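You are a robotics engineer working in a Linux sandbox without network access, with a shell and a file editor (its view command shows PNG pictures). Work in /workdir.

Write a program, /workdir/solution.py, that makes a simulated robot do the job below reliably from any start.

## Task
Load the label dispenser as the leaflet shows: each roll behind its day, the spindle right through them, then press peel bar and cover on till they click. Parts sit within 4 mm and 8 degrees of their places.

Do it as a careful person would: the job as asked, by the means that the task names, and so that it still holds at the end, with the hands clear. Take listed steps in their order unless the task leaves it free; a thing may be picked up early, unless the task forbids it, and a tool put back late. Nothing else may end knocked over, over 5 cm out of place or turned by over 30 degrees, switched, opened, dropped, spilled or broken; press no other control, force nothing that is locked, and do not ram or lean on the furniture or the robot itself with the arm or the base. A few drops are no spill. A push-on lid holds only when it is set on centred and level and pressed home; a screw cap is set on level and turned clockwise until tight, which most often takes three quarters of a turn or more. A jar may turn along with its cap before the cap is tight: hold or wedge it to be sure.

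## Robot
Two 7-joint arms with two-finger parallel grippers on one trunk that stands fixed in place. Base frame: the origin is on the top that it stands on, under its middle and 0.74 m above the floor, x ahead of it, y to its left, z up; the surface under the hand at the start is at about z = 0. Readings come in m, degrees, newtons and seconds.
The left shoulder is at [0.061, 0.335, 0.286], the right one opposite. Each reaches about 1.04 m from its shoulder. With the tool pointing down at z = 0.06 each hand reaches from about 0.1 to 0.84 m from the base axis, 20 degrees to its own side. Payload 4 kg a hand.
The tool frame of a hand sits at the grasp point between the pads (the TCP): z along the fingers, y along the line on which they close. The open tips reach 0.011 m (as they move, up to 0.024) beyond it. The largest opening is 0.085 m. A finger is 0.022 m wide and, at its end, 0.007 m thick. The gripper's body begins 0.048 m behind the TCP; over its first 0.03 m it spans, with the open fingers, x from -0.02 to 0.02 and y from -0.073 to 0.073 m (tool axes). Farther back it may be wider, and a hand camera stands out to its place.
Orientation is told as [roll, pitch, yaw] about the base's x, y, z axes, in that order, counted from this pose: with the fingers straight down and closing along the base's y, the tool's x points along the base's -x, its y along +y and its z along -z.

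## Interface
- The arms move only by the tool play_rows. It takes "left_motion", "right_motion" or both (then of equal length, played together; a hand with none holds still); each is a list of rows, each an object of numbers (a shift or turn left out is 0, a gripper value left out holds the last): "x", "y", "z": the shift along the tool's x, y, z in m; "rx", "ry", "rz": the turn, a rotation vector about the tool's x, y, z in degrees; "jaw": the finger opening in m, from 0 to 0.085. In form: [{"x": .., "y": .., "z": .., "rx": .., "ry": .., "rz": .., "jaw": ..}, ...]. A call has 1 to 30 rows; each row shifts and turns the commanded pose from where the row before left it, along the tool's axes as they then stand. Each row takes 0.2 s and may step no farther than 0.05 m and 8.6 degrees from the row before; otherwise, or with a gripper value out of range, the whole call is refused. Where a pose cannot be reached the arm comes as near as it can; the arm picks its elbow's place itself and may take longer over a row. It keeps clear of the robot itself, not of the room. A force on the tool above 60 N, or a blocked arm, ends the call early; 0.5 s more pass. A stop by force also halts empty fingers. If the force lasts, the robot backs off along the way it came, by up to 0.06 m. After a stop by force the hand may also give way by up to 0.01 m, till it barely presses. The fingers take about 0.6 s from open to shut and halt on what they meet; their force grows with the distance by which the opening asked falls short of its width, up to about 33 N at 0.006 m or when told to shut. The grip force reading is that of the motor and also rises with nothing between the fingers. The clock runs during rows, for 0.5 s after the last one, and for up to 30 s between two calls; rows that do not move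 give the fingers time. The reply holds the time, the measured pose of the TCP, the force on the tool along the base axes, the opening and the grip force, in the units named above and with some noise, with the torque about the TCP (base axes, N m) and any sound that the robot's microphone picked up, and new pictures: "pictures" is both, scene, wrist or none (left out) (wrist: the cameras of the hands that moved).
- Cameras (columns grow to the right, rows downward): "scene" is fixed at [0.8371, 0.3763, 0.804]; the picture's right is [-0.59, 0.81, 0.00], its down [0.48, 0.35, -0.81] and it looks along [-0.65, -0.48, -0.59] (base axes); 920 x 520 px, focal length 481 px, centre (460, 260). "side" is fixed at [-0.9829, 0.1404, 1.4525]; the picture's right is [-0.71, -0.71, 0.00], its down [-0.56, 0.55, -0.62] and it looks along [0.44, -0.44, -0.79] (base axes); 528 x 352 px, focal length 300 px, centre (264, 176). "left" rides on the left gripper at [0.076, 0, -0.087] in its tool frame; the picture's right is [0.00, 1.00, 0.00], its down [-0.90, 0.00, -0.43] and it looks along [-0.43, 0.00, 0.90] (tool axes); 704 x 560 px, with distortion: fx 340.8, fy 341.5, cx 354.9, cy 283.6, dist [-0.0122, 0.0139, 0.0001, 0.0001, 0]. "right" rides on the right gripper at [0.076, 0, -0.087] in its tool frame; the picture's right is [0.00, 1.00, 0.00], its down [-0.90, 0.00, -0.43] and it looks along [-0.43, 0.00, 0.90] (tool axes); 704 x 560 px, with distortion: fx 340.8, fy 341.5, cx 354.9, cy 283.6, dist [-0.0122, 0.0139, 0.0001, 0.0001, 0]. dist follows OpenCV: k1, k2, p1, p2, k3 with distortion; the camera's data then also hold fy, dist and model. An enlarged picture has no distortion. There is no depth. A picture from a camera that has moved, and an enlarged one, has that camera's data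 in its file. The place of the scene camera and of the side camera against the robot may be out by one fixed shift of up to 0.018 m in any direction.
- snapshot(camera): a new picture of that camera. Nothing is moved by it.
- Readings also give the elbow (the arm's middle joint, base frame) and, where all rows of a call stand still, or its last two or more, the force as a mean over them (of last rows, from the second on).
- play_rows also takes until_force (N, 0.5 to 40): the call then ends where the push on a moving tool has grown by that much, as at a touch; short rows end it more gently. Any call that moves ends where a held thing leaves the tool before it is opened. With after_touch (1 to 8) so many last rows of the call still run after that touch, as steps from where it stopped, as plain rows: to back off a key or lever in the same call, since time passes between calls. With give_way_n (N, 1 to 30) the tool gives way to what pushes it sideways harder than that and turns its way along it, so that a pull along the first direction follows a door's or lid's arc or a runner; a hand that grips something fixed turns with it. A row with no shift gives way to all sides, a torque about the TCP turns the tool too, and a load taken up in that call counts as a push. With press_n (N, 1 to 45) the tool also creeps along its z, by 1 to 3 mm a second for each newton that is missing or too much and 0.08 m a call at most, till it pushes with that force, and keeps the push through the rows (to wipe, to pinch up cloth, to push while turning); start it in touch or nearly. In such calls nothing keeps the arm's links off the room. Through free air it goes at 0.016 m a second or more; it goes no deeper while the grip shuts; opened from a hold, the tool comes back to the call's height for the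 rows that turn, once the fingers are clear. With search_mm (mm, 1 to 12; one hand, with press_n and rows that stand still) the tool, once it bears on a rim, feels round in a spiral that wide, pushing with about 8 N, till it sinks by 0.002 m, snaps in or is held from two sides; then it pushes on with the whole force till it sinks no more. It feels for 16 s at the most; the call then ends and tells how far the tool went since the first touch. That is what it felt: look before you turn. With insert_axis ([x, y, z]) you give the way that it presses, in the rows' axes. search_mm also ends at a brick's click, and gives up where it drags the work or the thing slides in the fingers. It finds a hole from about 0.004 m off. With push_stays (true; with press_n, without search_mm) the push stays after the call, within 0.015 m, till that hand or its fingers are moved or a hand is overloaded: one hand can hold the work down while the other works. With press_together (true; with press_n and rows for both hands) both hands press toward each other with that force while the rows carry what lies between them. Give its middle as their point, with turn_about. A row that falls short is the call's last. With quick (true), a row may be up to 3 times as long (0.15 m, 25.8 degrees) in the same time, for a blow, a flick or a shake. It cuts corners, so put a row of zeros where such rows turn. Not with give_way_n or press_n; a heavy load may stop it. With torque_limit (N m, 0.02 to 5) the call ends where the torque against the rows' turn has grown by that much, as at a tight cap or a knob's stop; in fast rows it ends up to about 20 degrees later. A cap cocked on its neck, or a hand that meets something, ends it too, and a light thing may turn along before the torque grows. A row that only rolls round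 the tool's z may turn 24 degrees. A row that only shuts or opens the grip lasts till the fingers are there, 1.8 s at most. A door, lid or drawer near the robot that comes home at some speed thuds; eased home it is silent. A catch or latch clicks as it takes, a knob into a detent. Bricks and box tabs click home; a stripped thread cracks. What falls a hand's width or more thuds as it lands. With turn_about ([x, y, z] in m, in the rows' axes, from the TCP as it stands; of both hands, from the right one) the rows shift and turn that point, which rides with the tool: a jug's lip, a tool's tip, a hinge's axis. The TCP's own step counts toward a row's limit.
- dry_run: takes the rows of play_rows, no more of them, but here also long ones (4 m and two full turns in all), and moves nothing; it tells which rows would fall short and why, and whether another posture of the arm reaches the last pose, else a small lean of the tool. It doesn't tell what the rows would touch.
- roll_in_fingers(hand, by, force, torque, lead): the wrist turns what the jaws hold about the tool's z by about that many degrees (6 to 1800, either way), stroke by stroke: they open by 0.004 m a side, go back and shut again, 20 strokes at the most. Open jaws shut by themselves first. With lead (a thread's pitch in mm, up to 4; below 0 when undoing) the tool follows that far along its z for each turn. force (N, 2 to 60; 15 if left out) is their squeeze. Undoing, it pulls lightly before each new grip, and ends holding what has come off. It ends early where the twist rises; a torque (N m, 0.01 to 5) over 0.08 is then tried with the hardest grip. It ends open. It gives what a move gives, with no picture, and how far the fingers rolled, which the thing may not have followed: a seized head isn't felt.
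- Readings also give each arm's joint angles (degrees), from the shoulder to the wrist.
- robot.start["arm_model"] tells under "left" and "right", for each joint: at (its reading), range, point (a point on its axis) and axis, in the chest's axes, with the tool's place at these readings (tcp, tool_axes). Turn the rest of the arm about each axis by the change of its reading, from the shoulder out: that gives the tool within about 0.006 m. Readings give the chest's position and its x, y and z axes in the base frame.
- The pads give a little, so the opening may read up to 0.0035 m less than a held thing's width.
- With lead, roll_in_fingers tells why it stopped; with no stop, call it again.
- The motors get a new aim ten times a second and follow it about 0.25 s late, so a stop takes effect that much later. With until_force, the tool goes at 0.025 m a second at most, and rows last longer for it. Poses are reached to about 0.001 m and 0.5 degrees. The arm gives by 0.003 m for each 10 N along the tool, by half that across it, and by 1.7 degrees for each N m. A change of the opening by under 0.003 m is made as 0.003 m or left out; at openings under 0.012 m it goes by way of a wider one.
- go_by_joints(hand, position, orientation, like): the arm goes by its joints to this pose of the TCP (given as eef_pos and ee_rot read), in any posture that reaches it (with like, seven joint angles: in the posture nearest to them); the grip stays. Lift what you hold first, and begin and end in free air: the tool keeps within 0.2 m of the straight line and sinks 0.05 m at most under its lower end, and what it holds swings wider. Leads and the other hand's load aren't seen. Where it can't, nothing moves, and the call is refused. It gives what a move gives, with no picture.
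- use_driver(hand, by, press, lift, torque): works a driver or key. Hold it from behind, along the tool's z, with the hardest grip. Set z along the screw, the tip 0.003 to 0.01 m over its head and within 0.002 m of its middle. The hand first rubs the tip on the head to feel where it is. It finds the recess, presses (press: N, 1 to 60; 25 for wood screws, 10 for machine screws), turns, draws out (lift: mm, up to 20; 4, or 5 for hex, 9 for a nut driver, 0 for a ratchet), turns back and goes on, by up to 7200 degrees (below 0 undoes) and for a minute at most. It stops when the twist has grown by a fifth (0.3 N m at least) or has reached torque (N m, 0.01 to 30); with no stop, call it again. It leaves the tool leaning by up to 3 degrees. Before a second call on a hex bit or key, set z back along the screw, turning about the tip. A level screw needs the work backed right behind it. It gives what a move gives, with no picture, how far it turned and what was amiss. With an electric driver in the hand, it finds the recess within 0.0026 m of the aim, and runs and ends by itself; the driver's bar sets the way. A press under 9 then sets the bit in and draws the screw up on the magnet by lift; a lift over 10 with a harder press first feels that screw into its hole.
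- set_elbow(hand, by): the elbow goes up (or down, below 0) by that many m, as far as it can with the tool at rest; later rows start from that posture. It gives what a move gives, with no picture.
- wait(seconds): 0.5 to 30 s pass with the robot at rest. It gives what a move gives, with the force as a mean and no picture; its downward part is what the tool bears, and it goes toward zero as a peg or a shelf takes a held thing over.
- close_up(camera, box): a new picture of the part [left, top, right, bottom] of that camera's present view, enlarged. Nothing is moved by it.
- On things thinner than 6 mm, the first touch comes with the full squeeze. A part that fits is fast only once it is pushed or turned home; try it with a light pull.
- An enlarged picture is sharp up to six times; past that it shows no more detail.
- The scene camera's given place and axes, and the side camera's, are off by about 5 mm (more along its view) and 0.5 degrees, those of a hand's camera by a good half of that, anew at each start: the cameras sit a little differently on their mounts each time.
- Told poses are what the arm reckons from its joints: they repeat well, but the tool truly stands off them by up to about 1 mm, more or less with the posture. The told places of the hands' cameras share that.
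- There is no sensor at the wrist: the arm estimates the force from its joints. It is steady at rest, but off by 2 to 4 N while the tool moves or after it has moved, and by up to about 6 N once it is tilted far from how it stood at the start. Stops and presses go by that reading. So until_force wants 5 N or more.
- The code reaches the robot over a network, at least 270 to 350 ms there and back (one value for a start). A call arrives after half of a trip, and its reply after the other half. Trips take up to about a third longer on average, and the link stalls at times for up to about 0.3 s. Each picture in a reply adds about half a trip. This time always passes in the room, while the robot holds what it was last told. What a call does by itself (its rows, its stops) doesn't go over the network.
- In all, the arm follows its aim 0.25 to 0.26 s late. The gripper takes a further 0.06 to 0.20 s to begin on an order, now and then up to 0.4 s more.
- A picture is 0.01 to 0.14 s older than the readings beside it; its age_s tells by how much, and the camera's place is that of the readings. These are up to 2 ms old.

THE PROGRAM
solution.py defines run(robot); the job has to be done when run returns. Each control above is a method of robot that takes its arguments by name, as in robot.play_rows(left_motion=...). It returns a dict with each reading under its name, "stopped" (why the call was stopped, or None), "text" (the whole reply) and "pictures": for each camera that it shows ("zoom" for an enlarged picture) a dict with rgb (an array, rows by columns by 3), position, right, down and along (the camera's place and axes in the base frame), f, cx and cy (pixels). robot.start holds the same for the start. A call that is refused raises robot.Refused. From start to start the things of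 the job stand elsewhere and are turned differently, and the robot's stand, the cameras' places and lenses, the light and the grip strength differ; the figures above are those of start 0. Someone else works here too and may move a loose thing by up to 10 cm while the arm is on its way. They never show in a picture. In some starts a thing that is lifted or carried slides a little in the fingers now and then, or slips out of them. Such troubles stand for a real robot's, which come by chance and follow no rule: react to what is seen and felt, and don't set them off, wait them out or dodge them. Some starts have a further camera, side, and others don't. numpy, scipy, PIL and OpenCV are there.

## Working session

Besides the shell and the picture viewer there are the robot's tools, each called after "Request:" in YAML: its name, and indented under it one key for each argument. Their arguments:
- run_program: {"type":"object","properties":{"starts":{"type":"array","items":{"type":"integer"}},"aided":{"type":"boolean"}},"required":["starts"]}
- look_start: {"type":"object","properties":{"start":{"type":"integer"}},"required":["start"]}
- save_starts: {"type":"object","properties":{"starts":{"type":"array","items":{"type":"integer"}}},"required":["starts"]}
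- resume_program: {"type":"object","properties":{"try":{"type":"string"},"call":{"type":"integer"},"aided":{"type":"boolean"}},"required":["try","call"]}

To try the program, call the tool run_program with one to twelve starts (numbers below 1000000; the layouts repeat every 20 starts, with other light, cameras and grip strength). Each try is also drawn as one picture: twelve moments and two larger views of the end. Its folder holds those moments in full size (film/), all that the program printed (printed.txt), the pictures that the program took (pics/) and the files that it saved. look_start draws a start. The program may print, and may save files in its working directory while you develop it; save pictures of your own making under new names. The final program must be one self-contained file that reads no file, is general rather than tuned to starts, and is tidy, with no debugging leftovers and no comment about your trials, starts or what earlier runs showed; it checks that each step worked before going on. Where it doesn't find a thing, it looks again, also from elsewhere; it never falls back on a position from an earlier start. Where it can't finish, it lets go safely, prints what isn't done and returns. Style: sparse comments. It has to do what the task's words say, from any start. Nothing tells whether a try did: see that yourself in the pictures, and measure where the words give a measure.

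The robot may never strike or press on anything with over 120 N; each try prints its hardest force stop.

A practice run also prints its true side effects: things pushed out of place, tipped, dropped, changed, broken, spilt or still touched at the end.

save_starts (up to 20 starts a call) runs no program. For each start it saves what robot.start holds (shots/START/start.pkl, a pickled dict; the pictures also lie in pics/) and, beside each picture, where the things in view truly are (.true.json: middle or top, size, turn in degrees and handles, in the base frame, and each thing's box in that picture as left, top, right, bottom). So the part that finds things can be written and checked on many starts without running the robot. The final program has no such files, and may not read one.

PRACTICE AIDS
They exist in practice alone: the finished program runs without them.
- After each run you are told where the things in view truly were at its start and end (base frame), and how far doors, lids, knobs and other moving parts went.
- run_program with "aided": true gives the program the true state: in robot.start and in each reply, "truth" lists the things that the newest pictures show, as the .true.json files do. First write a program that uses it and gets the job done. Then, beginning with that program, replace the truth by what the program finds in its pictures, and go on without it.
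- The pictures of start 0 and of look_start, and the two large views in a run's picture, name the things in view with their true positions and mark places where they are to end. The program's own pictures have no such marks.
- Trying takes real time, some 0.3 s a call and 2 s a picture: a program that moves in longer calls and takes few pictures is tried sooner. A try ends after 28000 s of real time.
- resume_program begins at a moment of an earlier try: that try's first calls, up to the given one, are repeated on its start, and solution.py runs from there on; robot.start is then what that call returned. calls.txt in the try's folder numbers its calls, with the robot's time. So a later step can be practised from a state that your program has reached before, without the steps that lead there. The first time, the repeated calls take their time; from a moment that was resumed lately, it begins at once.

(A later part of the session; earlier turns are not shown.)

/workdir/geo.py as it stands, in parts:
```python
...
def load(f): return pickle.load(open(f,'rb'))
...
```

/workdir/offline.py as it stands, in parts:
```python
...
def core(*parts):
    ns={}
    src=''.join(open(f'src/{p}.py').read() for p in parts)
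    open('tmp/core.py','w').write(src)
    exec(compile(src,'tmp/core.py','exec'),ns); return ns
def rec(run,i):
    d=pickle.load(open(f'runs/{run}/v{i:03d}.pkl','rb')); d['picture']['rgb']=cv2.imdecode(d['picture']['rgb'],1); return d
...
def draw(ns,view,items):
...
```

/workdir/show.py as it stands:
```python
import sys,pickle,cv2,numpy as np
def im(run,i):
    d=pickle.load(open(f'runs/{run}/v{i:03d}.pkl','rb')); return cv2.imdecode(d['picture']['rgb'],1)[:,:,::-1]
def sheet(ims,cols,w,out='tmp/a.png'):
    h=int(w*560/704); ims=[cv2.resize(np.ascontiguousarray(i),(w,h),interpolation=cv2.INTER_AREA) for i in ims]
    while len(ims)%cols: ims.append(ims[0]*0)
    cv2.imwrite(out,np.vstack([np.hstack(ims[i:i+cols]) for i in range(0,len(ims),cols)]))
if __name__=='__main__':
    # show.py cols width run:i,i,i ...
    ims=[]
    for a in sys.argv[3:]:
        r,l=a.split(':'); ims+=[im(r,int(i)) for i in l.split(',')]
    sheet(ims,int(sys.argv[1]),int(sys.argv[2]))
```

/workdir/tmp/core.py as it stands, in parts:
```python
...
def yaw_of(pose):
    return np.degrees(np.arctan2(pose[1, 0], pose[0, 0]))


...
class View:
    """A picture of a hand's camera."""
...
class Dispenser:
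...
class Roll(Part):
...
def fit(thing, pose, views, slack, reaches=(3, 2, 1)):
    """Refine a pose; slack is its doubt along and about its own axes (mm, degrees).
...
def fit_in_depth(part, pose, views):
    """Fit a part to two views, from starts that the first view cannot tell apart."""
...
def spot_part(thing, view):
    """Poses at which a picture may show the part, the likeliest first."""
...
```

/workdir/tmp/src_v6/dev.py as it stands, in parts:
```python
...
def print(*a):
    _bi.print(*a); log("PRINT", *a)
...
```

View /workdir/tmp/a.png

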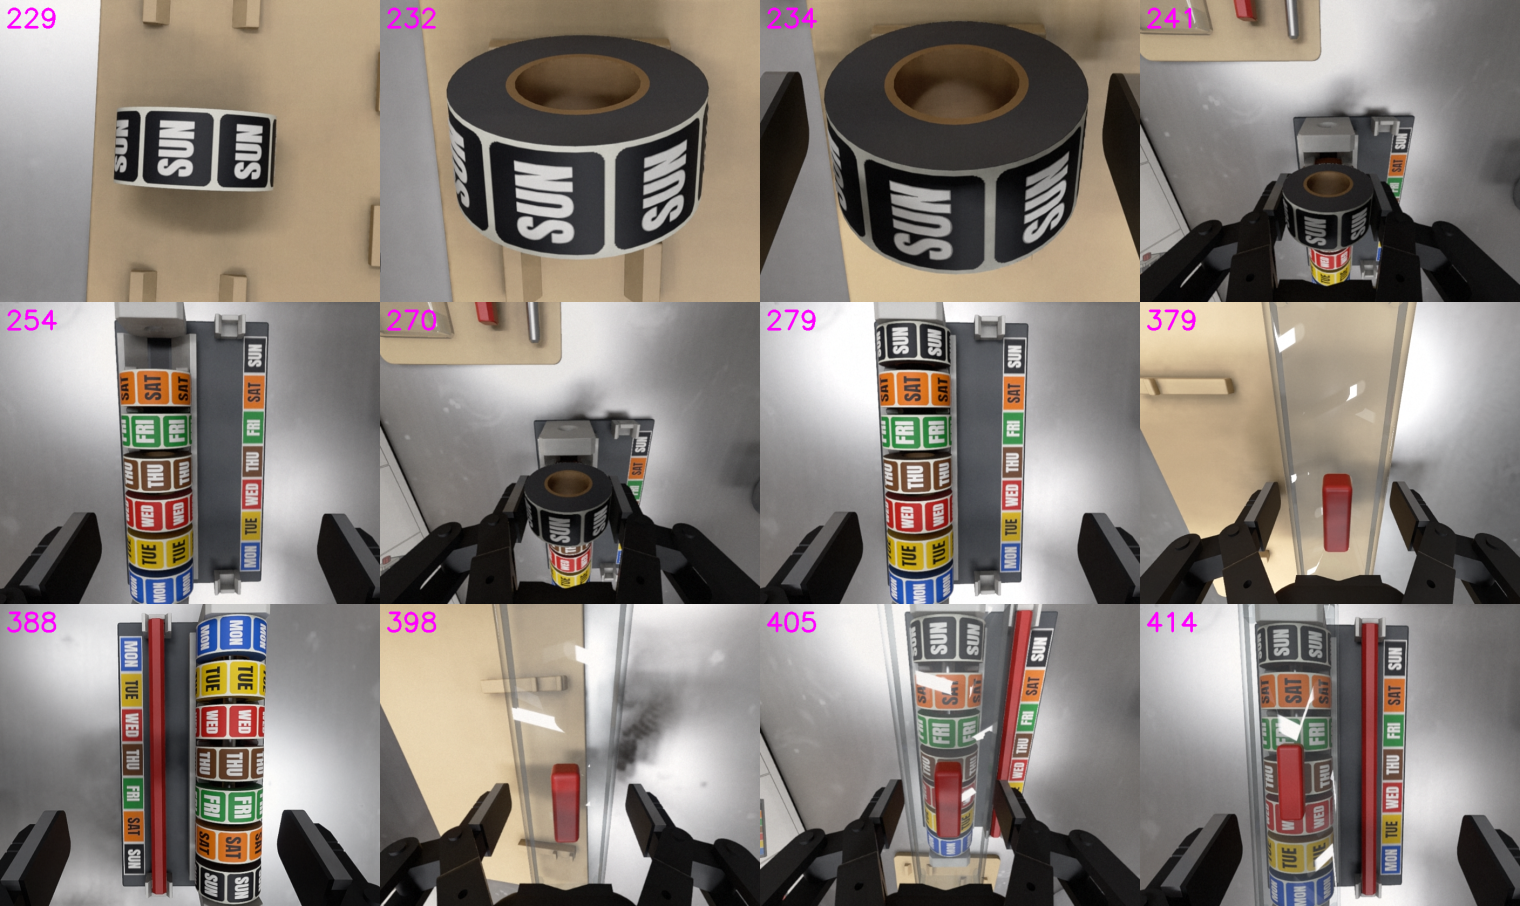

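View /workdir/tmp/b.png

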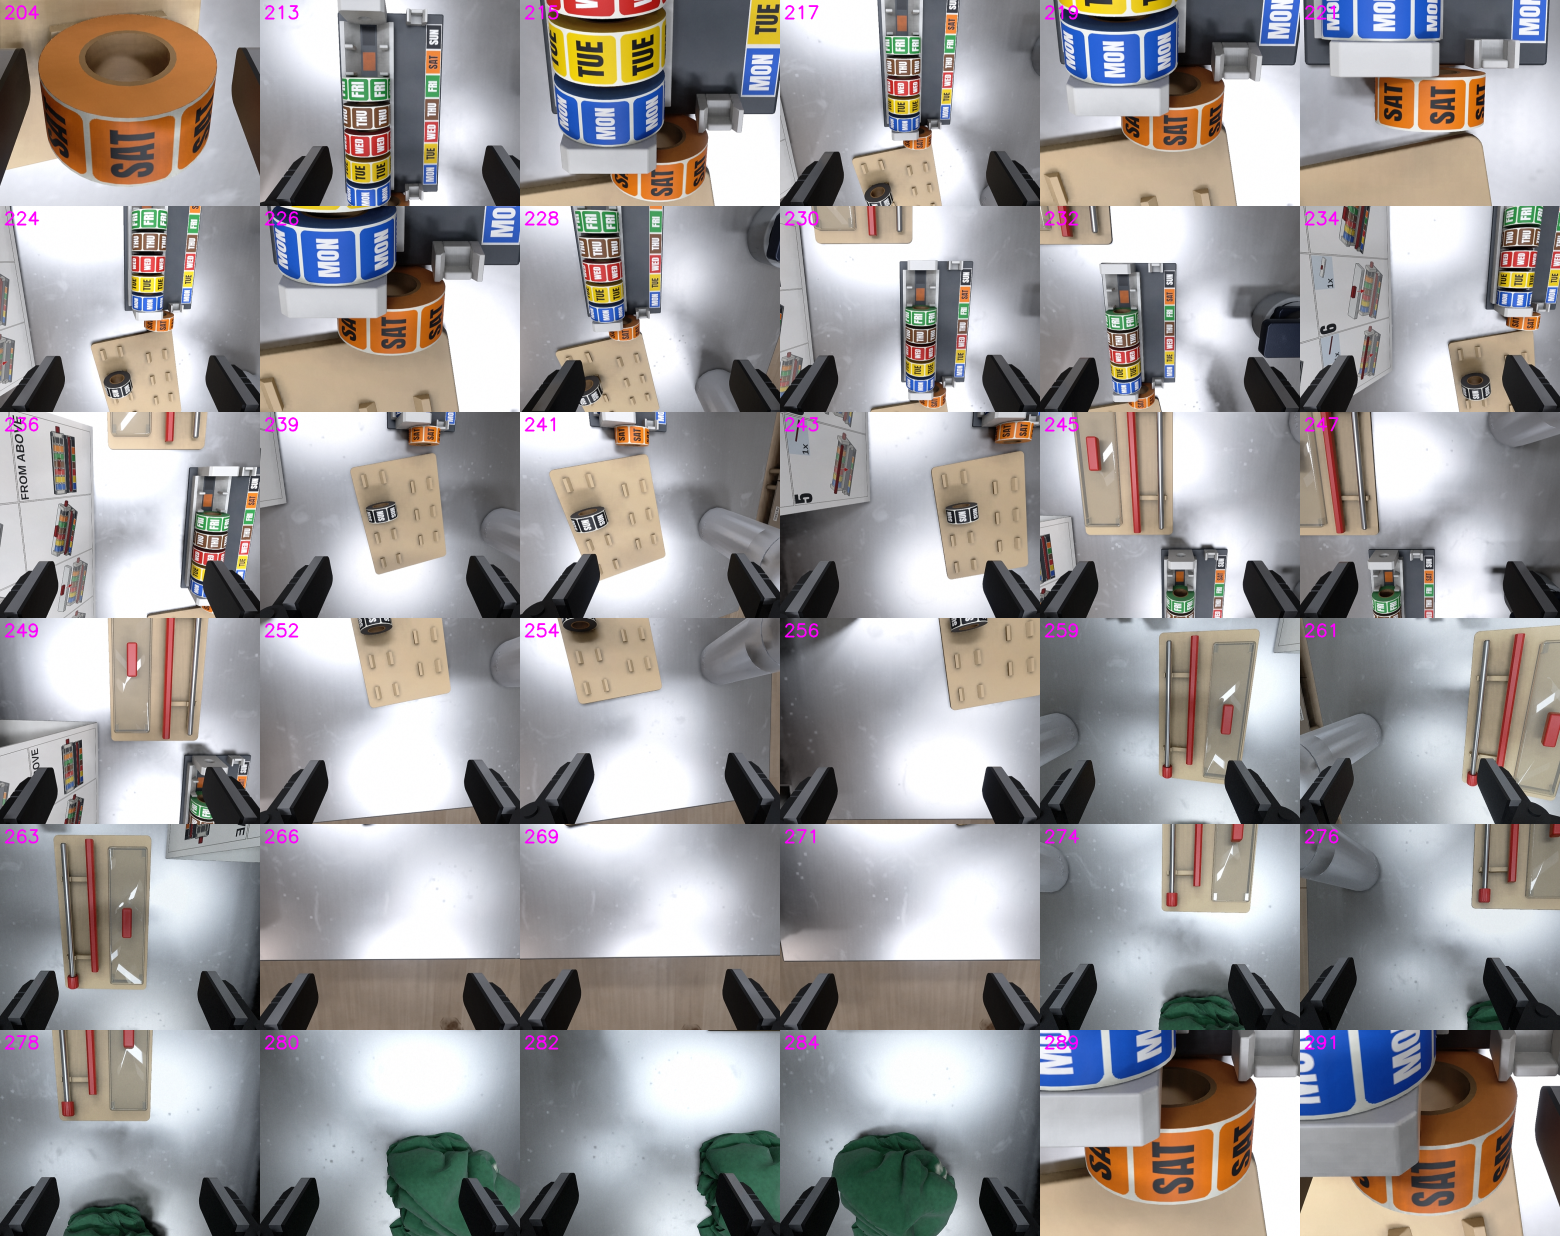

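```bash
cd /workdir && cp solution.py tmp/final_v7.py && rm -rf tmp/src_v7 && cp -r src tmp/src_v7 && python3 mk.py && cat src/dev.py offline.py
```

```text
# ======== development only
import pickle as _pk, time as _tm, traceback as _tb, builtins as _bi, sys as _sys
_log = open("log.txt", "a")
def log(*a):
    _bi.print(*a, file=_log); _log.flush()
def print(*a):
    _bi.print(*a); log("PRINT", *a)
def fmt(p):
    return "%s yaw %.2f tilt %.2f" % (np.round(p[:3, 3] * 1000, 1), yaw_of(p), np.degrees(np.arcsin(np.clip(p[2, 0], -1, 1))))
class Spy:
    def __init__(self, robot):
        self.r = robot; self.start = robot.start; self.Refused = robot.Refused; self.n = 0; self.truth = {t['name']: t for t in robot.start.get('truth') or []}
    def __getattr__(self, name):
        f = getattr(self.r, name)
        def call(**kw):
            self.n += 1
            try:
                r = f(**kw)
            except self.Refused as e:
                log("   #%d %s REFUSED %s" % (self.n, name, e)); self.n -= 1; raise
            for t in r.get('truth') or []: self.truth[t['name']] = t
            h = kw.get('hand') or ('left' if 'left_motion' in kw else 'right' if 'right_motion' in kw else None)
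            if h and h + '_eef_pos' in r:
                extra = [l for l in r['text'].split('\n') if not l.startswith(('t:', 'left_', 'right_', 'chest', 'left joints', 'right joints', 'truth'))]
                extra = ' | '.join(extra).replace('; the commanded pose is now the measured one', ' (measured)').replace('the force on the tool changed by as much as was asked', 'TOUCH')
                log("   #%d t=%.0f %s %s %s %s F%s w%.1f j%s %s" % (self.n, r['t'], h[0], np.round(np.array(r[h + '_eef_pos']) * 1000, 1), r[h + '_ee_rot'], {k: v for k, v in kw.items() if 'motion' not in k and k not in ('hand', 'like', 'position', 'orientation')} or '', r[h + '_contact_force'], r[h + '_gripper_width'] * 1000, ' '.join(str(int(j)) for j in r[h + '_joint angles']), extra))
            return r
        return call
_view_init = View.__init__
_count = [0]
_job = [None]
def _state():
    j = _job[0]
    if j is None: return None
    return dict(model=j.robot.start.get('arm_model'), chest=j.robot.start.get('chest position'), hands={h.name: {k: (getattr(v, 'name', None) if k == 'held' else v) for k, v in vars(h).items() if k in ('mount', 'gain', 'bracket', 'held', 'holds', 'origin', 'aim', 'shoulder')} for h in j.hands},
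                things={t.name: {k: v for k, v in vars(t).items() if k in ('pose', 'done', 'empty', 'in_dispenser', 'rolled')} for t in [j.dispenser, *j.parts]}, clutter=j.clutter)
def _spy_init(self, hand, picture):
    _view_init(self, hand, picture)
    _count[0] += 1; self.index = _count[0]
    log("   view %d (call %d)" % (self.index, hand.robot.n))
    pic = dict(picture); pic['rgb'] = cv2.imencode('.png', picture['rgb'])[1]
    _pk.dump(dict(picture=pic, name=hand.name, opening=hand.opening, bracket=hand.bracket, mount=hand.mount, gain=hand.gain, truth=dict(hand.robot.truth), state=_state(), call=hand.robot.n, lens={k: v for k, v in hand.lens.items() if k != 'rgb'}), open("v%03d.pkl" % self.index, "wb"))
View.__init__ = _spy_init
_fit = fit
def fit(thing, pose, views, slack, *a):
    p, q = _fit(thing, pose, views, slack, *a)
    who = _sys._getframe(1).f_code.co_name
    if who not in ('spot_part', 'find_dispenser', '<listcomp>', '<genexpr>', 'calibrate', 'fit_in_depth', 'search'):
        log("fit %s in %s v%s: %s q=%.2f moved %s" % (thing.name, who, [v.index for v in views], fmt(p), q, np.round(to_step(inv(pose) @ p) * [1e3, 1e3, 1e3, 57.3, 57.3, 57.3], 1)))
    return p, q
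_fid = fit_in_depth
def fit_in_depth(thing, pose, views):
    p, q = _fid(thing, pose, views)
    log("fit %s in inspect v%s: %s rolled %d q=%.2f" % (thing.name, [v.index for v in views], fmt(p) if p is not None else None, thing.rolled, q))
    return p, q
_ch = Job.check_hold
def _spy_hold(self, hand, part):
    before = hand.holds
    v = _ch(self, hand, part)
    log("fit %s in check_hold v[%d]: %s slid %s" % (part.name, v.index, fmt(v.tool @ hand.holds), np.round(to_step(inv(before) @ hand.holds) * [1e3, 1e3, 1e3, 57.3, 57.3, 57.3], 1)))
    return v
Job.check_hold = _spy_hold
_job_init = Job.__init__
def _spy_job(self, robot):
    _job_init(self, robot); _job[0] = self
Job.__init__ = _spy_job
def restore(job, state):
    things = {t.name: t for t in [job.dispenser, *job.parts]}
    for n, d in state['things'].items():
        for k, v in d.items(): setattr(things[n], k, v)
    for h in job.hands:
        for k, v in state['hands'][h.name].items():
            if k != 'aim': setattr(h, k, things.get(v) if k == 'held' else v)
        job.calibrated.add(h)
    job.clutter = state['clutter']
_run = run
def run(robot):
    robot = Spy(robot)
    t0 = _tm.process_time()
    try:
        if 'STATE' in globals():
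            robot.start.setdefault('arm_model', STATE['model'])
            job = Job(robot); restore(job, STATE)
            experiment(job, robot)
        else:
            _run(robot)
    except Exception:
        log(_tb.format_exc()); raise
    finally:
        log('cpu %.0f s' % (_tm.process_time() - t0))
import pickle,glob,cv2,numpy as np,types
def core(*parts):
    ns={}
    src=''.join(open(f'src/{p}.py').read() for p in parts)
    open('tmp/core.py','w').write(src)
    exec(compile(src,'tmp/core.py','exec'),ns); return ns
def rec(run,i):
    d=pickle.load(open(f'runs/{run}/v{i:03d}.pkl','rb')); d['picture']['rgb']=cv2.imdecode(d['picture']['rgb'],1); return d
def mkview(ns,run,i,hands=None):
    d=rec(run,i)
    h=hands.get(d['name']) if hands is not None else None
    if h is None:
        h=types.SimpleNamespace(name=d['name'],bracket=d['bracket'],mount=d['mount'],gain=d.get('gain'),lens=d['lens'])
        if hands is not None: hands[d['name']]=h
    h.opening=d['opening']
    v=ns['View'](h,d['picture']); v.truth=d['truth']; return v
def draw(ns,view,items):
    im=np.ascontiguousarray(view.lens['rgb'][:,:,::-1]).copy()
    im[view.clear<.5]=im[view.clear<.5]*.5+np.array([60,0,60])
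    for thing,pose in items:
        if pose is None: continue
        for p,t,o,c in thing.edges(ns['apply'](ns['inv'](pose),view.eye)):
            q,n,f,vis=view.find_edges(ns['apply'](pose,p),t@pose[:3,:3].T,o@pose[:3,:3].T,c,0.0015)
            P=view.project(ns['apply'](pose,p))
            for a,b,ff,vv in zip(P,q,f,vis):
                if vv: cv2.circle(im,tuple(((a-.5)*16).astype(int)),16,(0,255,0) if ff and np.linalg.norm(a-b)<2*max(.5,view.scale(pose[:3,3])*2e-4) else (255,0,255),-1,cv2.LINE_AA,4)
    return im
```

Request:
run_program:
  starts: [207,203]

```text
start 207: the program crashed; ended at 151 s after 63 calls; force stops 0; side effects: dots monday is still touched; picture: runs/057_start207/film.png
truly, at the start (base frame, m): label dispenser middle [0.248, 0.014, 0.032], turned -99.0 degrees; monday label roll middle [0.245, 0.284, 0.034], turned 10.0 degrees; tuesday label roll middle [0.344, 0.217, 0.034], turned 10.0 degrees; wednesday label roll middle [0.315, 0.382, 0.034], turned 10.0 degrees; thursday label roll middle [0.255, 0.229, 0.034], turned 10.0 degrees; friday label roll middle [0.325, 0.327, 0.034], turned 10.0 degrees; saturday label roll middle [0.235, 0.339, 0.034], turned 10.0 degrees; sunday label roll middle [0.335, 0.272, 0.034], turned 10.0 degrees; roll spindle middle [0.316, -0.272, 0.021], turned 180.0 degrees; peel bar middle [0.358, -0.252, 0.023], turned 90.0 degrees; dispenser cover middle [0.417, -0.27, 0.025], turned -90.0 degrees; label dispenser leaflet middle [0.582, 0.042, 0.133], turned -92.0 degrees; parts rest middle [0.375, -0.27, 0.01], turned -90.0 degrees; roll board middle [0.287, 0.292, 0.007], turned -80.0 degrees
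truly, at the end (base frame, m): label dispenser middle [0.256, 0.016, 0.032], turned -90.0 degrees; monday label roll middle [0.282, 0.105, 0.097], turned 1.0 degrees; tuesday label roll middle [0.344, 0.217, 0.034], turned 10.0 degrees; wednesday label roll middle [0.315, 0.382, 0.034], turned 10.0 degrees; thursday label roll middle [0.255, 0.229, 0.034], turned 10.0 degrees; friday label roll middle [0.324, 0.327, 0.034], turned 10.0 degrees; saturday label roll middle [0.235, 0.339, 0.034], turned 10.0 degrees; sunday label roll middle [0.334, 0.272, 0.034], turned 10.0 degrees; roll spindle middle [0.316, -0.272, 0.021], turned 180.0 degrees; peel bar middle [0.358, -0.252, 0.023], turned 90.0 degrees; dispenser cover middle [0.417, -0.27, 0.025], turned -90.0 degrees; roll board middle [0.287, 0.292, 0.007], turned -80.0 degrees; label dispenser leaflet middle [0.582, 0.042, 0.133], turned -92.0 degrees; green t-shirt middle [0.392, -0.678, 0.044], its own corners (two of the hem, then the upper outer ends) [[0.297, -0.687, 0.005], [0.402, -0.658, 0.002], [0.311, -0.807, 0.012], [0.322, -0.618, 0.001]], the middle of its top edge [0.503, -0.71, 0.005], 12% lying open; parts rest middle [0.375, -0.27, 0.01], turned -90.0 degrees
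Traceback (most recent call last):
  File "solution.py", line 1713, in run
    _run(robot)
    ~~~~^^^^^^^
  File "solution.py", line 1618, in run
    job.work()
    ~~~~~~~~^^
  File "solution.py", line 1602, in work
    self.attempt(roll.name, self.load_roll, roll)
    ~~~~~~~~~~~~^^^^^^^^^^^^^^^^^^^^^^^^^^^^^^^^^
  File "solution.py", line 1571, in attempt
    return step(*arguments)
  File "solution.py", line 1378, in load_roll
    goal = self.bring_over(hand, roll, 0.063)
  File "solution.py", line 1371, in bring_over
    self.check_dispenser([self.check_hold(hand, part, part.tilt_proof)])
                          ~~~~~~~~~~~~~~~^^^^^^^^^^^^^^^^^^^^^^^^^^^^^
TypeError: _spy_hold() takes 3 positional arguments but 4 were given

start 203: the program crashed; ended at 166 s after 67 calls; force stops 0; side effects: dots monday is still touched; picture: runs/057_start203/film.png
truly, at the start (base frame, m): label dispenser middle [0.285, 0.023, 0.032], turned 128.0 degrees; monday label roll middle [0.248, 0.315, 0.034], turned -3.0 degrees; tuesday label roll middle [0.33, 0.227, 0.034], turned -3.0 degrees; wednesday label roll middle [0.339, 0.394, 0.034], turned -3.0 degrees; thursday label roll middle [0.246, 0.259, 0.034], turned -3.0 degrees; friday label roll middle [0.336, 0.339, 0.034], turned -3.0 degrees; saturday label roll middle [0.251, 0.371, 0.034], turned -3.0 degrees; sunday label roll middle [0.333, 0.283, 0.034], turned -3.0 degrees; roll spindle middle [0.308, -0.284, 0.021], turned 180.0 degrees; peel bar middle [0.342, -0.282, 0.023], turned -90.0 degrees; dispenser cover middle [0.409, -0.283, 0.025], turned -90.0 degrees; label dispenser leaflet middle [0.576, 0.057, 0.133], turned -90.0 degrees; parts rest middle [0.367, -0.283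, 0.01], turned -90.0 degrees; roll board middle [0.291, 0.313, 0.007], turned -93.0 degrees
truly, at the end (base frame, m): label dispenser middle [0.256, 0.025, 0.032], turned -90.0 degrees; monday label roll middle [0.282, 0.114, 0.098], turned -2.0 degrees; tuesday label roll middle [0.33, 0.227, 0.034], turned -3.0 degrees; wednesday label roll middle [0.339, 0.394, 0.034], turned -3.0 degrees; thursday label roll middle [0.246, 0.259, 0.034], turned -3.0 degrees; friday label roll middle [0.336, 0.338, 0.034], turned -3.0 degrees; saturday label roll middle [0.251, 0.371, 0.034], turned -3.0 degrees; sunday label roll middle [0.333, 0.283, 0.034], turned -3.0 degrees; roll spindle middle [0.308, -0.284, 0.021], turned 180.0 degrees; peel bar middle [0.342, -0.282, 0.023], turned -90.0 degrees; dispenser cover middle [0.409, -0.283, 0.025], turned -90.0 degrees; roll board middle [0.291, 0.313, 0.007], turned -93.0 degrees; label dispenser leaflet middle [0.576, 0.057, 0.133], turned -90.0 degrees; green t-shirt middle [0.392, -0.678, 0.044], its own corners (two of the hem, then the upper outer ends) [[0.297, -0.687, 0.005], [0.402, -0.658, 0.002], [0.311, -0.807, 0.012], [0.322, -0.618, 0.001]], the middle of its top edge [0.503, -0.71, 0.005], 12% lying open; parts rest middle [0.367, -0.283, 0.01], turned -90.0 degrees
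Traceback (most recent call last):
  File "solution.py", line 1713, in run
    _run(robot)
    ~~~~^^^^^^^
  File "solution.py", line 1618, in run
    job.work()
    ~~~~~~~~^^
  File "solution.py", line 1602, in work
    self.attempt(roll.name, self.load_roll, roll)
    ~~~~~~~~~~~~^^^^^^^^^^^^^^^^^^^^^^^^^^^^^^^^^
  File "solution.py", line 1571, in attempt
    return step(*arguments)
  File "solution.py", line 1378, in load_roll
    goal = self.bring_over(hand, roll, 0.063)
  File "solution.py", line 1371, in bring_over
    self.check_dispenser([self.check_hold(hand, part, part.tilt_proof)])
                          ~~~~~~~~~~~~~~~^^^^^^^^^^^^^^^^^^^^^^^^^^^^^
TypeError: _spy_hold() takes 3 positional arguments but 4 were given
```

```bash
cd /workdir && sed -i 's/def _spy_hold(self, hand, part):/def _spy_hold(self, hand, part, *a):/; s/v = _ch(self, hand, part)/v = _ch(self, hand, part, *a)/' src/dev.py && python3 mk.py
```

```text
(no output)
```

Request:
run_program:
  starts: [207,203]

```text
start 207: the program ran to its end; ended at 700 s after 350 calls; force stops 0; side effects: none; picture: runs/058_start207/film.png
truly, at the start (base frame, m): label dispenser middle [0.248, 0.014, 0.032], turned -99.0 degrees; monday label roll middle [0.245, 0.284, 0.034], turned 10.0 degrees; tuesday label roll middle [0.344, 0.217, 0.034], turned 10.0 degrees; wednesday label roll middle [0.315, 0.382, 0.034], turned 10.0 degrees; thursday label roll middle [0.255, 0.229, 0.034], turned 10.0 degrees; friday label roll middle [0.325, 0.327, 0.034], turned 10.0 degrees; saturday label roll middle [0.235, 0.339, 0.034], turned 10.0 degrees; sunday label roll middle [0.335, 0.272, 0.034], turned 10.0 degrees; roll spindle middle [0.316, -0.272, 0.021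], turned 180.0 degrees; peel bar middle [0.358, -0.252, 0.023], turned 90.0 degrees; dispenser cover middle [0.417, -0.27, 0.025], turned -90.0 degrees; label dispenser leaflet middle [0.582, 0.042, 0.133], turned -92.0 degrees; parts rest middle [0.375, -0.27, 0.01], turned -90.0 degrees; roll board middle [0.287, 0.292, 0.007], turned -80.0 degrees
truly, at the end (base frame, m): label dispenser middle [0.256, 0.016, 0.032], turned -90.0 degrees; monday label roll middle [0.283, 0.106, 0.036], turned 0.0 degrees; tuesday label roll middle [0.283, 0.077, 0.035], turned 180.0 degrees; wednesday label roll middle [0.283, 0.047, 0.035], turned 180.0 degrees; thursday label roll middle [0.283, 0.016, 0.036], turned 0.0 degrees; friday label roll middle [0.283, -0.013, 0.035], turned 180.0 degrees; saturday label roll middle [0.283, -0.044, 0.036], turned 0.0 degrees; sunday label roll middle [0.283, -0.073, 0.035], turned 180.0 degrees; roll spindle middle [0.283, 0.002, 0.034], turned 180.0 degrees; peel bar middle [0.227, 0.016, 0.023], turned 90.0 degrees; dispenser cover middle [0.283, 0.016, 0.065], turned -90.0 degrees; green t-shirt middle [0.392, -0.678, 0.044], its own corners (two of the hem, then the upper outer ends) [[0.297, -0.687, 0.005], [0.402, -0.658, 0.002], [0.311, -0.807, 0.012], [0.322, -0.618, 0.001]], the middle of its top edge [0.503, -0.71, 0.005], 12% lying open; parts rest middle [0.376, -0.27, 0.01], turned -90.0 degrees; roll board middle [0.286, 0.291, 0.007], turned -80.0 degrees
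Friday roll: it does not go down into its bay

start 203: the program ran to its end; ended at 713 s after 359 calls; force stops 0; side effects: none; picture: runs/058_start203/film.png
truly, at the start (base frame, m): label dispenser middle [0.285, 0.023, 0.032], turned 128.0 degrees; monday label roll middle [0.248, 0.315, 0.034], turned -3.0 degrees; tuesday label roll middle [0.33, 0.227, 0.034], turned -3.0 degrees; wednesday label roll middle [0.339, 0.394, 0.034], turned -3.0 degrees; thursday label roll middle [0.246, 0.259, 0.034], turned -3.0 degrees; friday label roll middle [0.336, 0.339, 0.034], turned -3.0 degrees; saturday label roll middle [0.251, 0.371, 0.034], turned -3.0 degrees; sunday label roll middle [0.333, 0.283, 0.034], turned -3.0 degrees; roll spindle middle [0.308, -0.284, 0.021], turned 180.0 degrees; peel bar middle [0.342, -0.282, 0.023], turned -90.0 degrees; dispenser cover middle [0.409, -0.283, 0.025], turned -90.0 degrees; label dispenser leaflet middle [0.576, 0.057, 0.133], turned -90.0 degrees; parts rest middle [0.367, -0.283, 0.01], turned -90.0 degrees; roll board middle [0.291, 0.313, 0.007], turned -93.0 degrees
truly, at the end (base frame, m): label dispenser middle [0.258, 0.028, 0.032], turned -91.0 degrees; monday label roll middle [0.286, 0.119, 0.036], turned -1.0 degrees; tuesday label roll middle [0.285, 0.089, 0.035], turned 179.0 degrees; wednesday label roll middle [0.285, 0.059, 0.035], turned 179.0 degrees; thursday label roll middle [0.285, 0.029, 0.035], turned -1.0 degrees; friday label roll middle [0.284, -0.001, 0.035], turned 179.0 degrees; saturday label roll middle [0.284, -0.031, 0.035], turned -1.0 degrees; sunday label roll middle [0.284, -0.061, 0.035], turned 179.0 degrees; roll spindle middle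 [0.285, 0.014, 0.034], turned 179.0 degrees; peel bar middle [0.229, 0.029, 0.023], turned -90.0 degrees; dispenser cover middle [0.285, 0.028, 0.065], turned -90.0 degrees; green t-shirt middle [0.392, -0.678, 0.044], its own corners (two of the hem, then the upper outer ends) [[0.297, -0.687, 0.005], [0.402, -0.658, 0.002], [0.311, -0.807, 0.012], [0.322, -0.618, 0.001]], the middle of its top edge [0.503, -0.71, 0.005], 12% lying open; parts rest middle [0.367, -0.283, 0.01], turned -90.0 degrees; roll board middle [0.292, 0.313, 0.007], turned -93.0 degrees
truly, parts that move: brown delivery carton back bottom flap turns from 90 (shut) to 0 (open) degrees: 0 at the start, 0 to 0 on the way, 0 at the end; brown delivery carton left bottom flap turns from 90 (shut) to 0 (open) degrees: 0 at the start, 0 to 0 on the way, 0 at the end
Saturday roll: it slipped out of the fingers
```

```bash
cd /workdir && n=$(grep -n PRINT runs/058_start207/log.txt | head -1 | cut -d: -f1); sed -n "$((n-32)),$((n+4))p" runs/058_start207/log.txt | sed 's/; the commanded pose now.*got//' | cut -c1-260; echo; n=$(grep -n PRINT runs/058_start203/log.txt | head -1 | cut -d: -f1); sed -n "$((n-6)),$((n+50))p" runs/058_start203/log.txt | grep -v "^   #\|^   view" | cut -c1-200
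```

```text
   #132 t=285 l [283.3  15.5  45.1] [-0.2, 0.3, 89.5] {'until_force': 6} F[-0.6, 1.1, -0.9] w52.3 j47 35 -9 117 11 27 25 stopped in row 12 (left hand): TOUCH
   #133 t=287 l [282.2  15.5  45.1] [-0.2, 0.3, 89.5]  F[-0.9, 1.0, -1.8] w61.9 j48 35 -9 117 11 27 25 
   #134 t=288 l [282.3  15.4  57.3] [-0.2, 0.3, 89.5]  F[-1.2, 0.8, -3.5] w61.9 j47 33 -9 117 10 29 25 
   #135 t=290 l [282.7  15.7 119.8] [-0.2, 0.3, 89.5]  F[-0.4, 0.2, -4.4] w61.9 j45 25 -12 113 8 40 27 
   #136 t=292 l [243.8  20.8 172.7] [2.5, 16.0, 90.8]  F[-0.1, -0.4, -2.4] w84.7 j27 12 -25 124 -11 32 47 
   view 39 (call 137)
fit dispenser in see_dispenser v[39]: [256.8  16.1   8. ] yaw -89.96 tilt 0.00 q=0.80 moved [0.4 0.7 0.  0.  0.  0.2]
fit Thursday roll in sits v[39]: [284.9  16.6  36.4] yaw -90.74 tilt -0.71 q=0.74 moved [-0.5  1.8  1.1  0.   0.7 -0.8]
   #138 t=296 l [335.3 293.5 163.6] [4.0, -2.2, 89.9]  F[-0.8, -0.6, -3.2] w84.7 j0 11 -10 124 4 48 76 
   view 40 (call 139)
fit Friday roll in inspect v[40]: [323.8 326.4  35. ] yaw 100.21 tilt 0.12 q=0.93 moved [-0.3  0.9  2.1 -0.  -0.1  0.1]
   #140 t=299 l [325.  359.6 166.2] [-0.3, 25.7, 89.8]  F[-0.7, -0.7, -2.4] w84.7 j-45 16 -16 125 -22 53 134 
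   view 41 (call 141)
fit Friday roll in inspect v[40, 41]: [323.7 326.8  34.3] yaw 100.23 tilt -0.05 rolled 0 q=0.84
   #142 t=307 l [323.8 326.7 117.3] [0.2, 0.4, 100.2]  F[-2.5, 3.1, -1.2] w67.9 j-3 13 -4 134 1 31 78 
   #143 t=309 l [323.7 326.6  82.3] [0.2, 0.4, 100.2] {'until_force': 7} F[0.5, 0.3, -0.7] w67.9 j-3 19 -3 137 2 22 77 
   view 42 (call 144)
fit Friday roll in grasp v[42]: [323.8 326.6  34.8] yaw -79.79 tilt -0.06 q=0.92 moved [ 0.2  0.1  0.5 -0.   0.1 -0. ]
   #145 t=313 l [323.1 326.4  42.7] [0.2, 0.4, 100.2] {'until_force': 7} F[0.1, 0.4, 0.2] w67.9 j-1 27 -2 139 3 12 76 
   view 43 (call 146)
fit Friday roll in grasp v[43]: [323.6 326.6  34.7] yaw -79.98 tilt -0.03 q=0.92 moved [-0.  -0.2 -0.1 -0.  -0.  -0.2]
   #147 t=315 l [323.5 326.4  42.8] [0.1, 0.4, 100.2]  F[0.4, 0.5, -0.1] w51.6 j-1 27 -2 139 3 12 76 
   #148 t=317 l [324.5 326.7  54.9] [0.1, 0.4, 100.2]  F[0.9, -0.6, -0.7] w51.6 j-2 25 -3 138 3 15 76 
   #149 t=319 l [323.6 326.4 104.6] [0.1, 0.4, 100.2]  F[0.2, 0.0, -1.9] w51.6 j-4 16 -5 135 1 28 77 
   #150 t=320 l [323.7 326.3 106.6] [0.1, 0.4, 100.2]  F[0.5, 0.5, -2.7] w51.6 j-4 15 -5 135 1 28 77 
   #151 t=324 l [282.7 -14.5 107.2] [0.0, 0.8, 90.2]  F[-0.4, -1.2, -2.2] w51.1 j48 29 -11 110 7 40 25 
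   view 44 (call 152)
fit Friday roll in check_hold v[44]: [281.5 -14.7 105.7] yaw -89.53 tilt 0.47 slid [ 1.4 -0.4  6.3 -0.   0.   0.3]
fit dispenser in check_dispenser v[44]: [256.2  16.1   7.8] yaw -90.03 tilt 0.00 q=0.89 moved [-0.1 -0.5 -0.2  0.   0.  -0.1]
   #153 t=327 l [282.8 -12.8  92.6] [0.0, 0.8, 89.8]  F[-0.5, 0.0, -4.6] w51.1 j48 30 -10 111 8 37 25 
   #154 t=330 l [283.  -13.2  44.6] [0.0, 0.8, 89.7] {'until_force': 6} F[-1.3, -1.7, -0.9] w51.1 j50 36 -9 113 10 29 24 stopped in row 12 (left hand): TOUCH
   #155 t=332 l [283.1 -13.2  44.6] [0.0, 0.8, 89.8] {'until_force': 6} F[-1.9, -1.4, -1.7] w51.1 j49 36 -9 113 10 29 24 stopped in row 2 (left hand): TOUCH
PRINT Friday roll: it does not go down into its bay
   #156 t=334 l [283.1 -13.1 115.6] [0.0, 0.9, 89.8]  F[-0.9, 0.6, -3.3] w51.1 j47 28 -12 110 7 41 26 
   #157 t=338 l [324.3 327.7 114.1] [0.3, 0.4, 99.8]  F[0.0, -1.4, -2.9] w51.1 j-7 14 -8 134 3 31 76 
   #158 t=343 l [324.3 326.7  37.1] [0.3, 0.3, 99.7] {'until_force': 7} F[-1.0, 0.7, -1.5] w51.1 j-3 29 -3 139 7 12 72 stopped in row 17 (left hand): TOUCH
   #159 t=344 l [324.6 326.8  37.1] [0.3, 0.8, 99.7]  F[-0.5, 0.5, -2.7] w62.4 j-4 29 -4 139 7 11 73 

fit Saturday roll in grasp v[49]: [252.3 371.   34.1] yaw -93.19 tilt -0.17 q=0.90 moved [ 0.1  0.2 -0.  -0.   0.  -0. ]
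PRINT Saturday roll: it slipped out of the fingers
fit dispenser in see_dispenser v[50]: [259.4  28.7   8.1] yaw -90.62 tilt 0.00 q=0.92 moved [0.1 0.  0.1 0.  0.  0. ]
fit Saturday roll in inspect v[51]: [263.7 218.2  34. ] yaw -92.08 tilt -0.66 q=0.00 moved [0. 0. 0. 0. 0. 0.]
fit Saturday roll in inspect v[51, 52]: [247.3 262.8  34.8] yaw 87.01 tilt 0.24 rolled 0 q=0.87
fit Saturday roll in grasp v[53]: [247.2 262.5  34.3] yaw -93.13 tilt -0.12 q=0.87 moved [ 0.3  0.  -0.5  0.   0.1 -0.1]
fit Saturday roll in grasp v[54]: [247.2 262.6  34.5] yaw -93.15 tilt -0.20 q=0.91 moved [-0.  -0.   0.2 -0.   0.1 -0. ]
fit Saturday roll in check_hold v[55]: [285.8 -32.2  98.4] yaw -90.86 tilt -0.04 slid [ 0.5 -0.8 -0.4  0.  -0.  -0. ]
fit dispenser in check_dispenser v[55]: [259.7  29.1   7.9] yaw -90.65 tilt 0.00 q=0.98 moved [-0.4  0.3 -0.2  0.   0.  -0. ]
fit dispenser in see_dispenser v[56]: [259.3  28.9   8. ] yaw -90.62 tilt 0.00 q=0.95 moved [ 0.2 -0.4  0.   0.   0.   0. ]
fit Saturday roll in sits v[56]: [284.3 -30.5  35.5] yaw -90.84 tilt 0.15 q=0.76 moved [-0.9 -0.7  0.2  0.  -0.2 -0.2]
fit Sunday roll in inspect v[57]: [333.9 283.1  34.5] yaw 86.85 tilt 0.30 q=0.87 moved [-0.9 -0.8  3.3  0.  -0.3  0.2]
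fit Sunday roll in inspect v[57, 58]: [333.9 283.5  33.7] yaw 86.82 tilt 0.11 rolled 0 q=0.82
fit Sunday roll in grasp v[59]: [334.1 283.   34. ] yaw -93.10 tilt -0.13 q=0.93 moved [ 0.4  0.2  0.2 -0.   0.1  0.1]
fit Sunday roll in grasp v[60]: [334.2 282.5  34.2] yaw -93.23 tilt -0.20 q=0.92 moved [ 0.5  0.1  0.2  0.   0.1 -0.1]
```

```bash
cd /workdir && cat > t207.py <<'E'
import json,glob,types,numpy as np,cv2
from offline import *
from show import sheet
ns=core('a_base','b_view','b2_models','c_hand','d_job'); globals().update({k:v for k,v in ns.items() if not k.startswith('__')})
st=rec('058_start207',44)['state']
def V(n,name='left',opening=.085):
    f=glob.glob(f'runs/056_start207/pics/{n:03d}_*.json')[0][:-5]
    d=json.load(open(f+'.json')); d['rgb']=cv2.imread(f+'.png')[:,:,::-1].copy()
    s=st['hands'][name]; h=types.SimpleNamespace(name=name,bracket=s['bracket'],mount=s['mount'],gain=s['gain'],opening=opening)
    return View(h,d)
def fmt(p): return "%s yaw %.2f tilt %.2f" % (np.round(p[:3, 3] * 1000, 1), yaw_of(p), np.degrees(np.arcsin(np.clip(p[2, 0], -1, 1))))
D=Dispenser(); D.empty=False; D.pose=st['things']['dispenser']['pose']
D.pose,q=fit(D,D.pose,[V(213)],(6,6,.7,0,0,2),(7,4,2,1)); print('disp',fmt(D.pose),q)
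if hasattr(D,'hides'): 
    for t in (Part,): t.screen=D
roll=Roll(5)
if __name__=='__main__':
    for n in (215,217,219,224,226,228,234,239,241):
        print(n,[(fmt(p),round(q,2)) for p,q in spot_part(roll,V(n))[:2]])
    p=spot_part(roll,V(219))[0][0]
    p,q=fit_in_depth(roll,p,[V(219),V(221)]); print('depth',fmt(p),q)
    ims=[draw(ns,V(n),[(roll,p)]) for n in (219,221)]
    for n in (289,291):
        v=V(n,opening=.068); p,q=fit(roll,p,[v],(2,2,1.5,0,.1,1),(4,3,2,1)); print(n,fmt(p),q); ims.append(draw(ns,v,[(roll,p)]))
    sheet(ims,2,640)
E
python3 t207.py
```

```text
disp [255.3  15.5   8.1] yaw -90.06 tilt 0.00 0.7857142857142857
215 [('[258.3 142.2  29.5] yaw 143.75 tilt -12.16', np.float64(0.11)), ('[253.6 143.3  30.8] yaw 156.77 tilt -3.76', np.float64(0.1))]
217 [('[260.  140.4  34.4] yaw 88.45 tilt -1.73', np.float64(0.29)), ('[260.1 147.1  23.6] yaw 73.07 tilt -8.40', np.float64(0.13))]
219 [('[258.1 145.5  27.6] yaw 89.34 tilt 0.45', np.float64(0.4)), ('[257.9 149.   22.6] yaw 135.12 tilt -15.33', np.float64(0.16))]
224 [('[258.8 145.9  26.9] yaw 89.52 tilt 0.59', np.float64(0.4)), ('[258.8 145.9  26.9] yaw 89.48 tilt 0.59', np.float64(0.4))]
226 [('[256.7 152.9  29.6] yaw 142.38 tilt -1.50', np.float64(0.2)), ('[256.3 147.9  28.2] yaw 129.04 tilt -13.44', np.float64(0.15))]
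228 [('[258.7 145.4  27.8] yaw 89.18 tilt 0.16', np.float64(0.3)), ('[256.6 154.4  24.5] yaw 120.05 tilt 1.86', np.float64(0.17))]
234 [('[255.  147.8  20.2] yaw 90.81 tilt 0.95', np.float64(0.36)), ('[260.1 145.2  28.6] yaw 89.34 tilt 0.34', np.float64(0.33))]
239 [('[259.4 146.2  27.7] yaw 89.29 tilt -0.07', np.float64(0.79)), ('[259.1 146.1  27.3] yaw 89.33 tilt -0.18', np.float64(0.79))]
241 [('[259.4 146.5  28.7] yaw 89.36 tilt 0.20', np.float64(0.89)), ('[259.3 146.5  28.7] yaw 89.38 tilt 0.16', np.float64(0.89))]
depth [258.  146.5  26.2] yaw 89.51 tilt 0.85 0.5104166666666666
289 [257.8 146.3  26.5] yaw 89.71 tilt 0.82 0.4090909090909091
291 [257.8 146.6  26.4] yaw 89.39 tilt 0.79 0.31746031746031744
```

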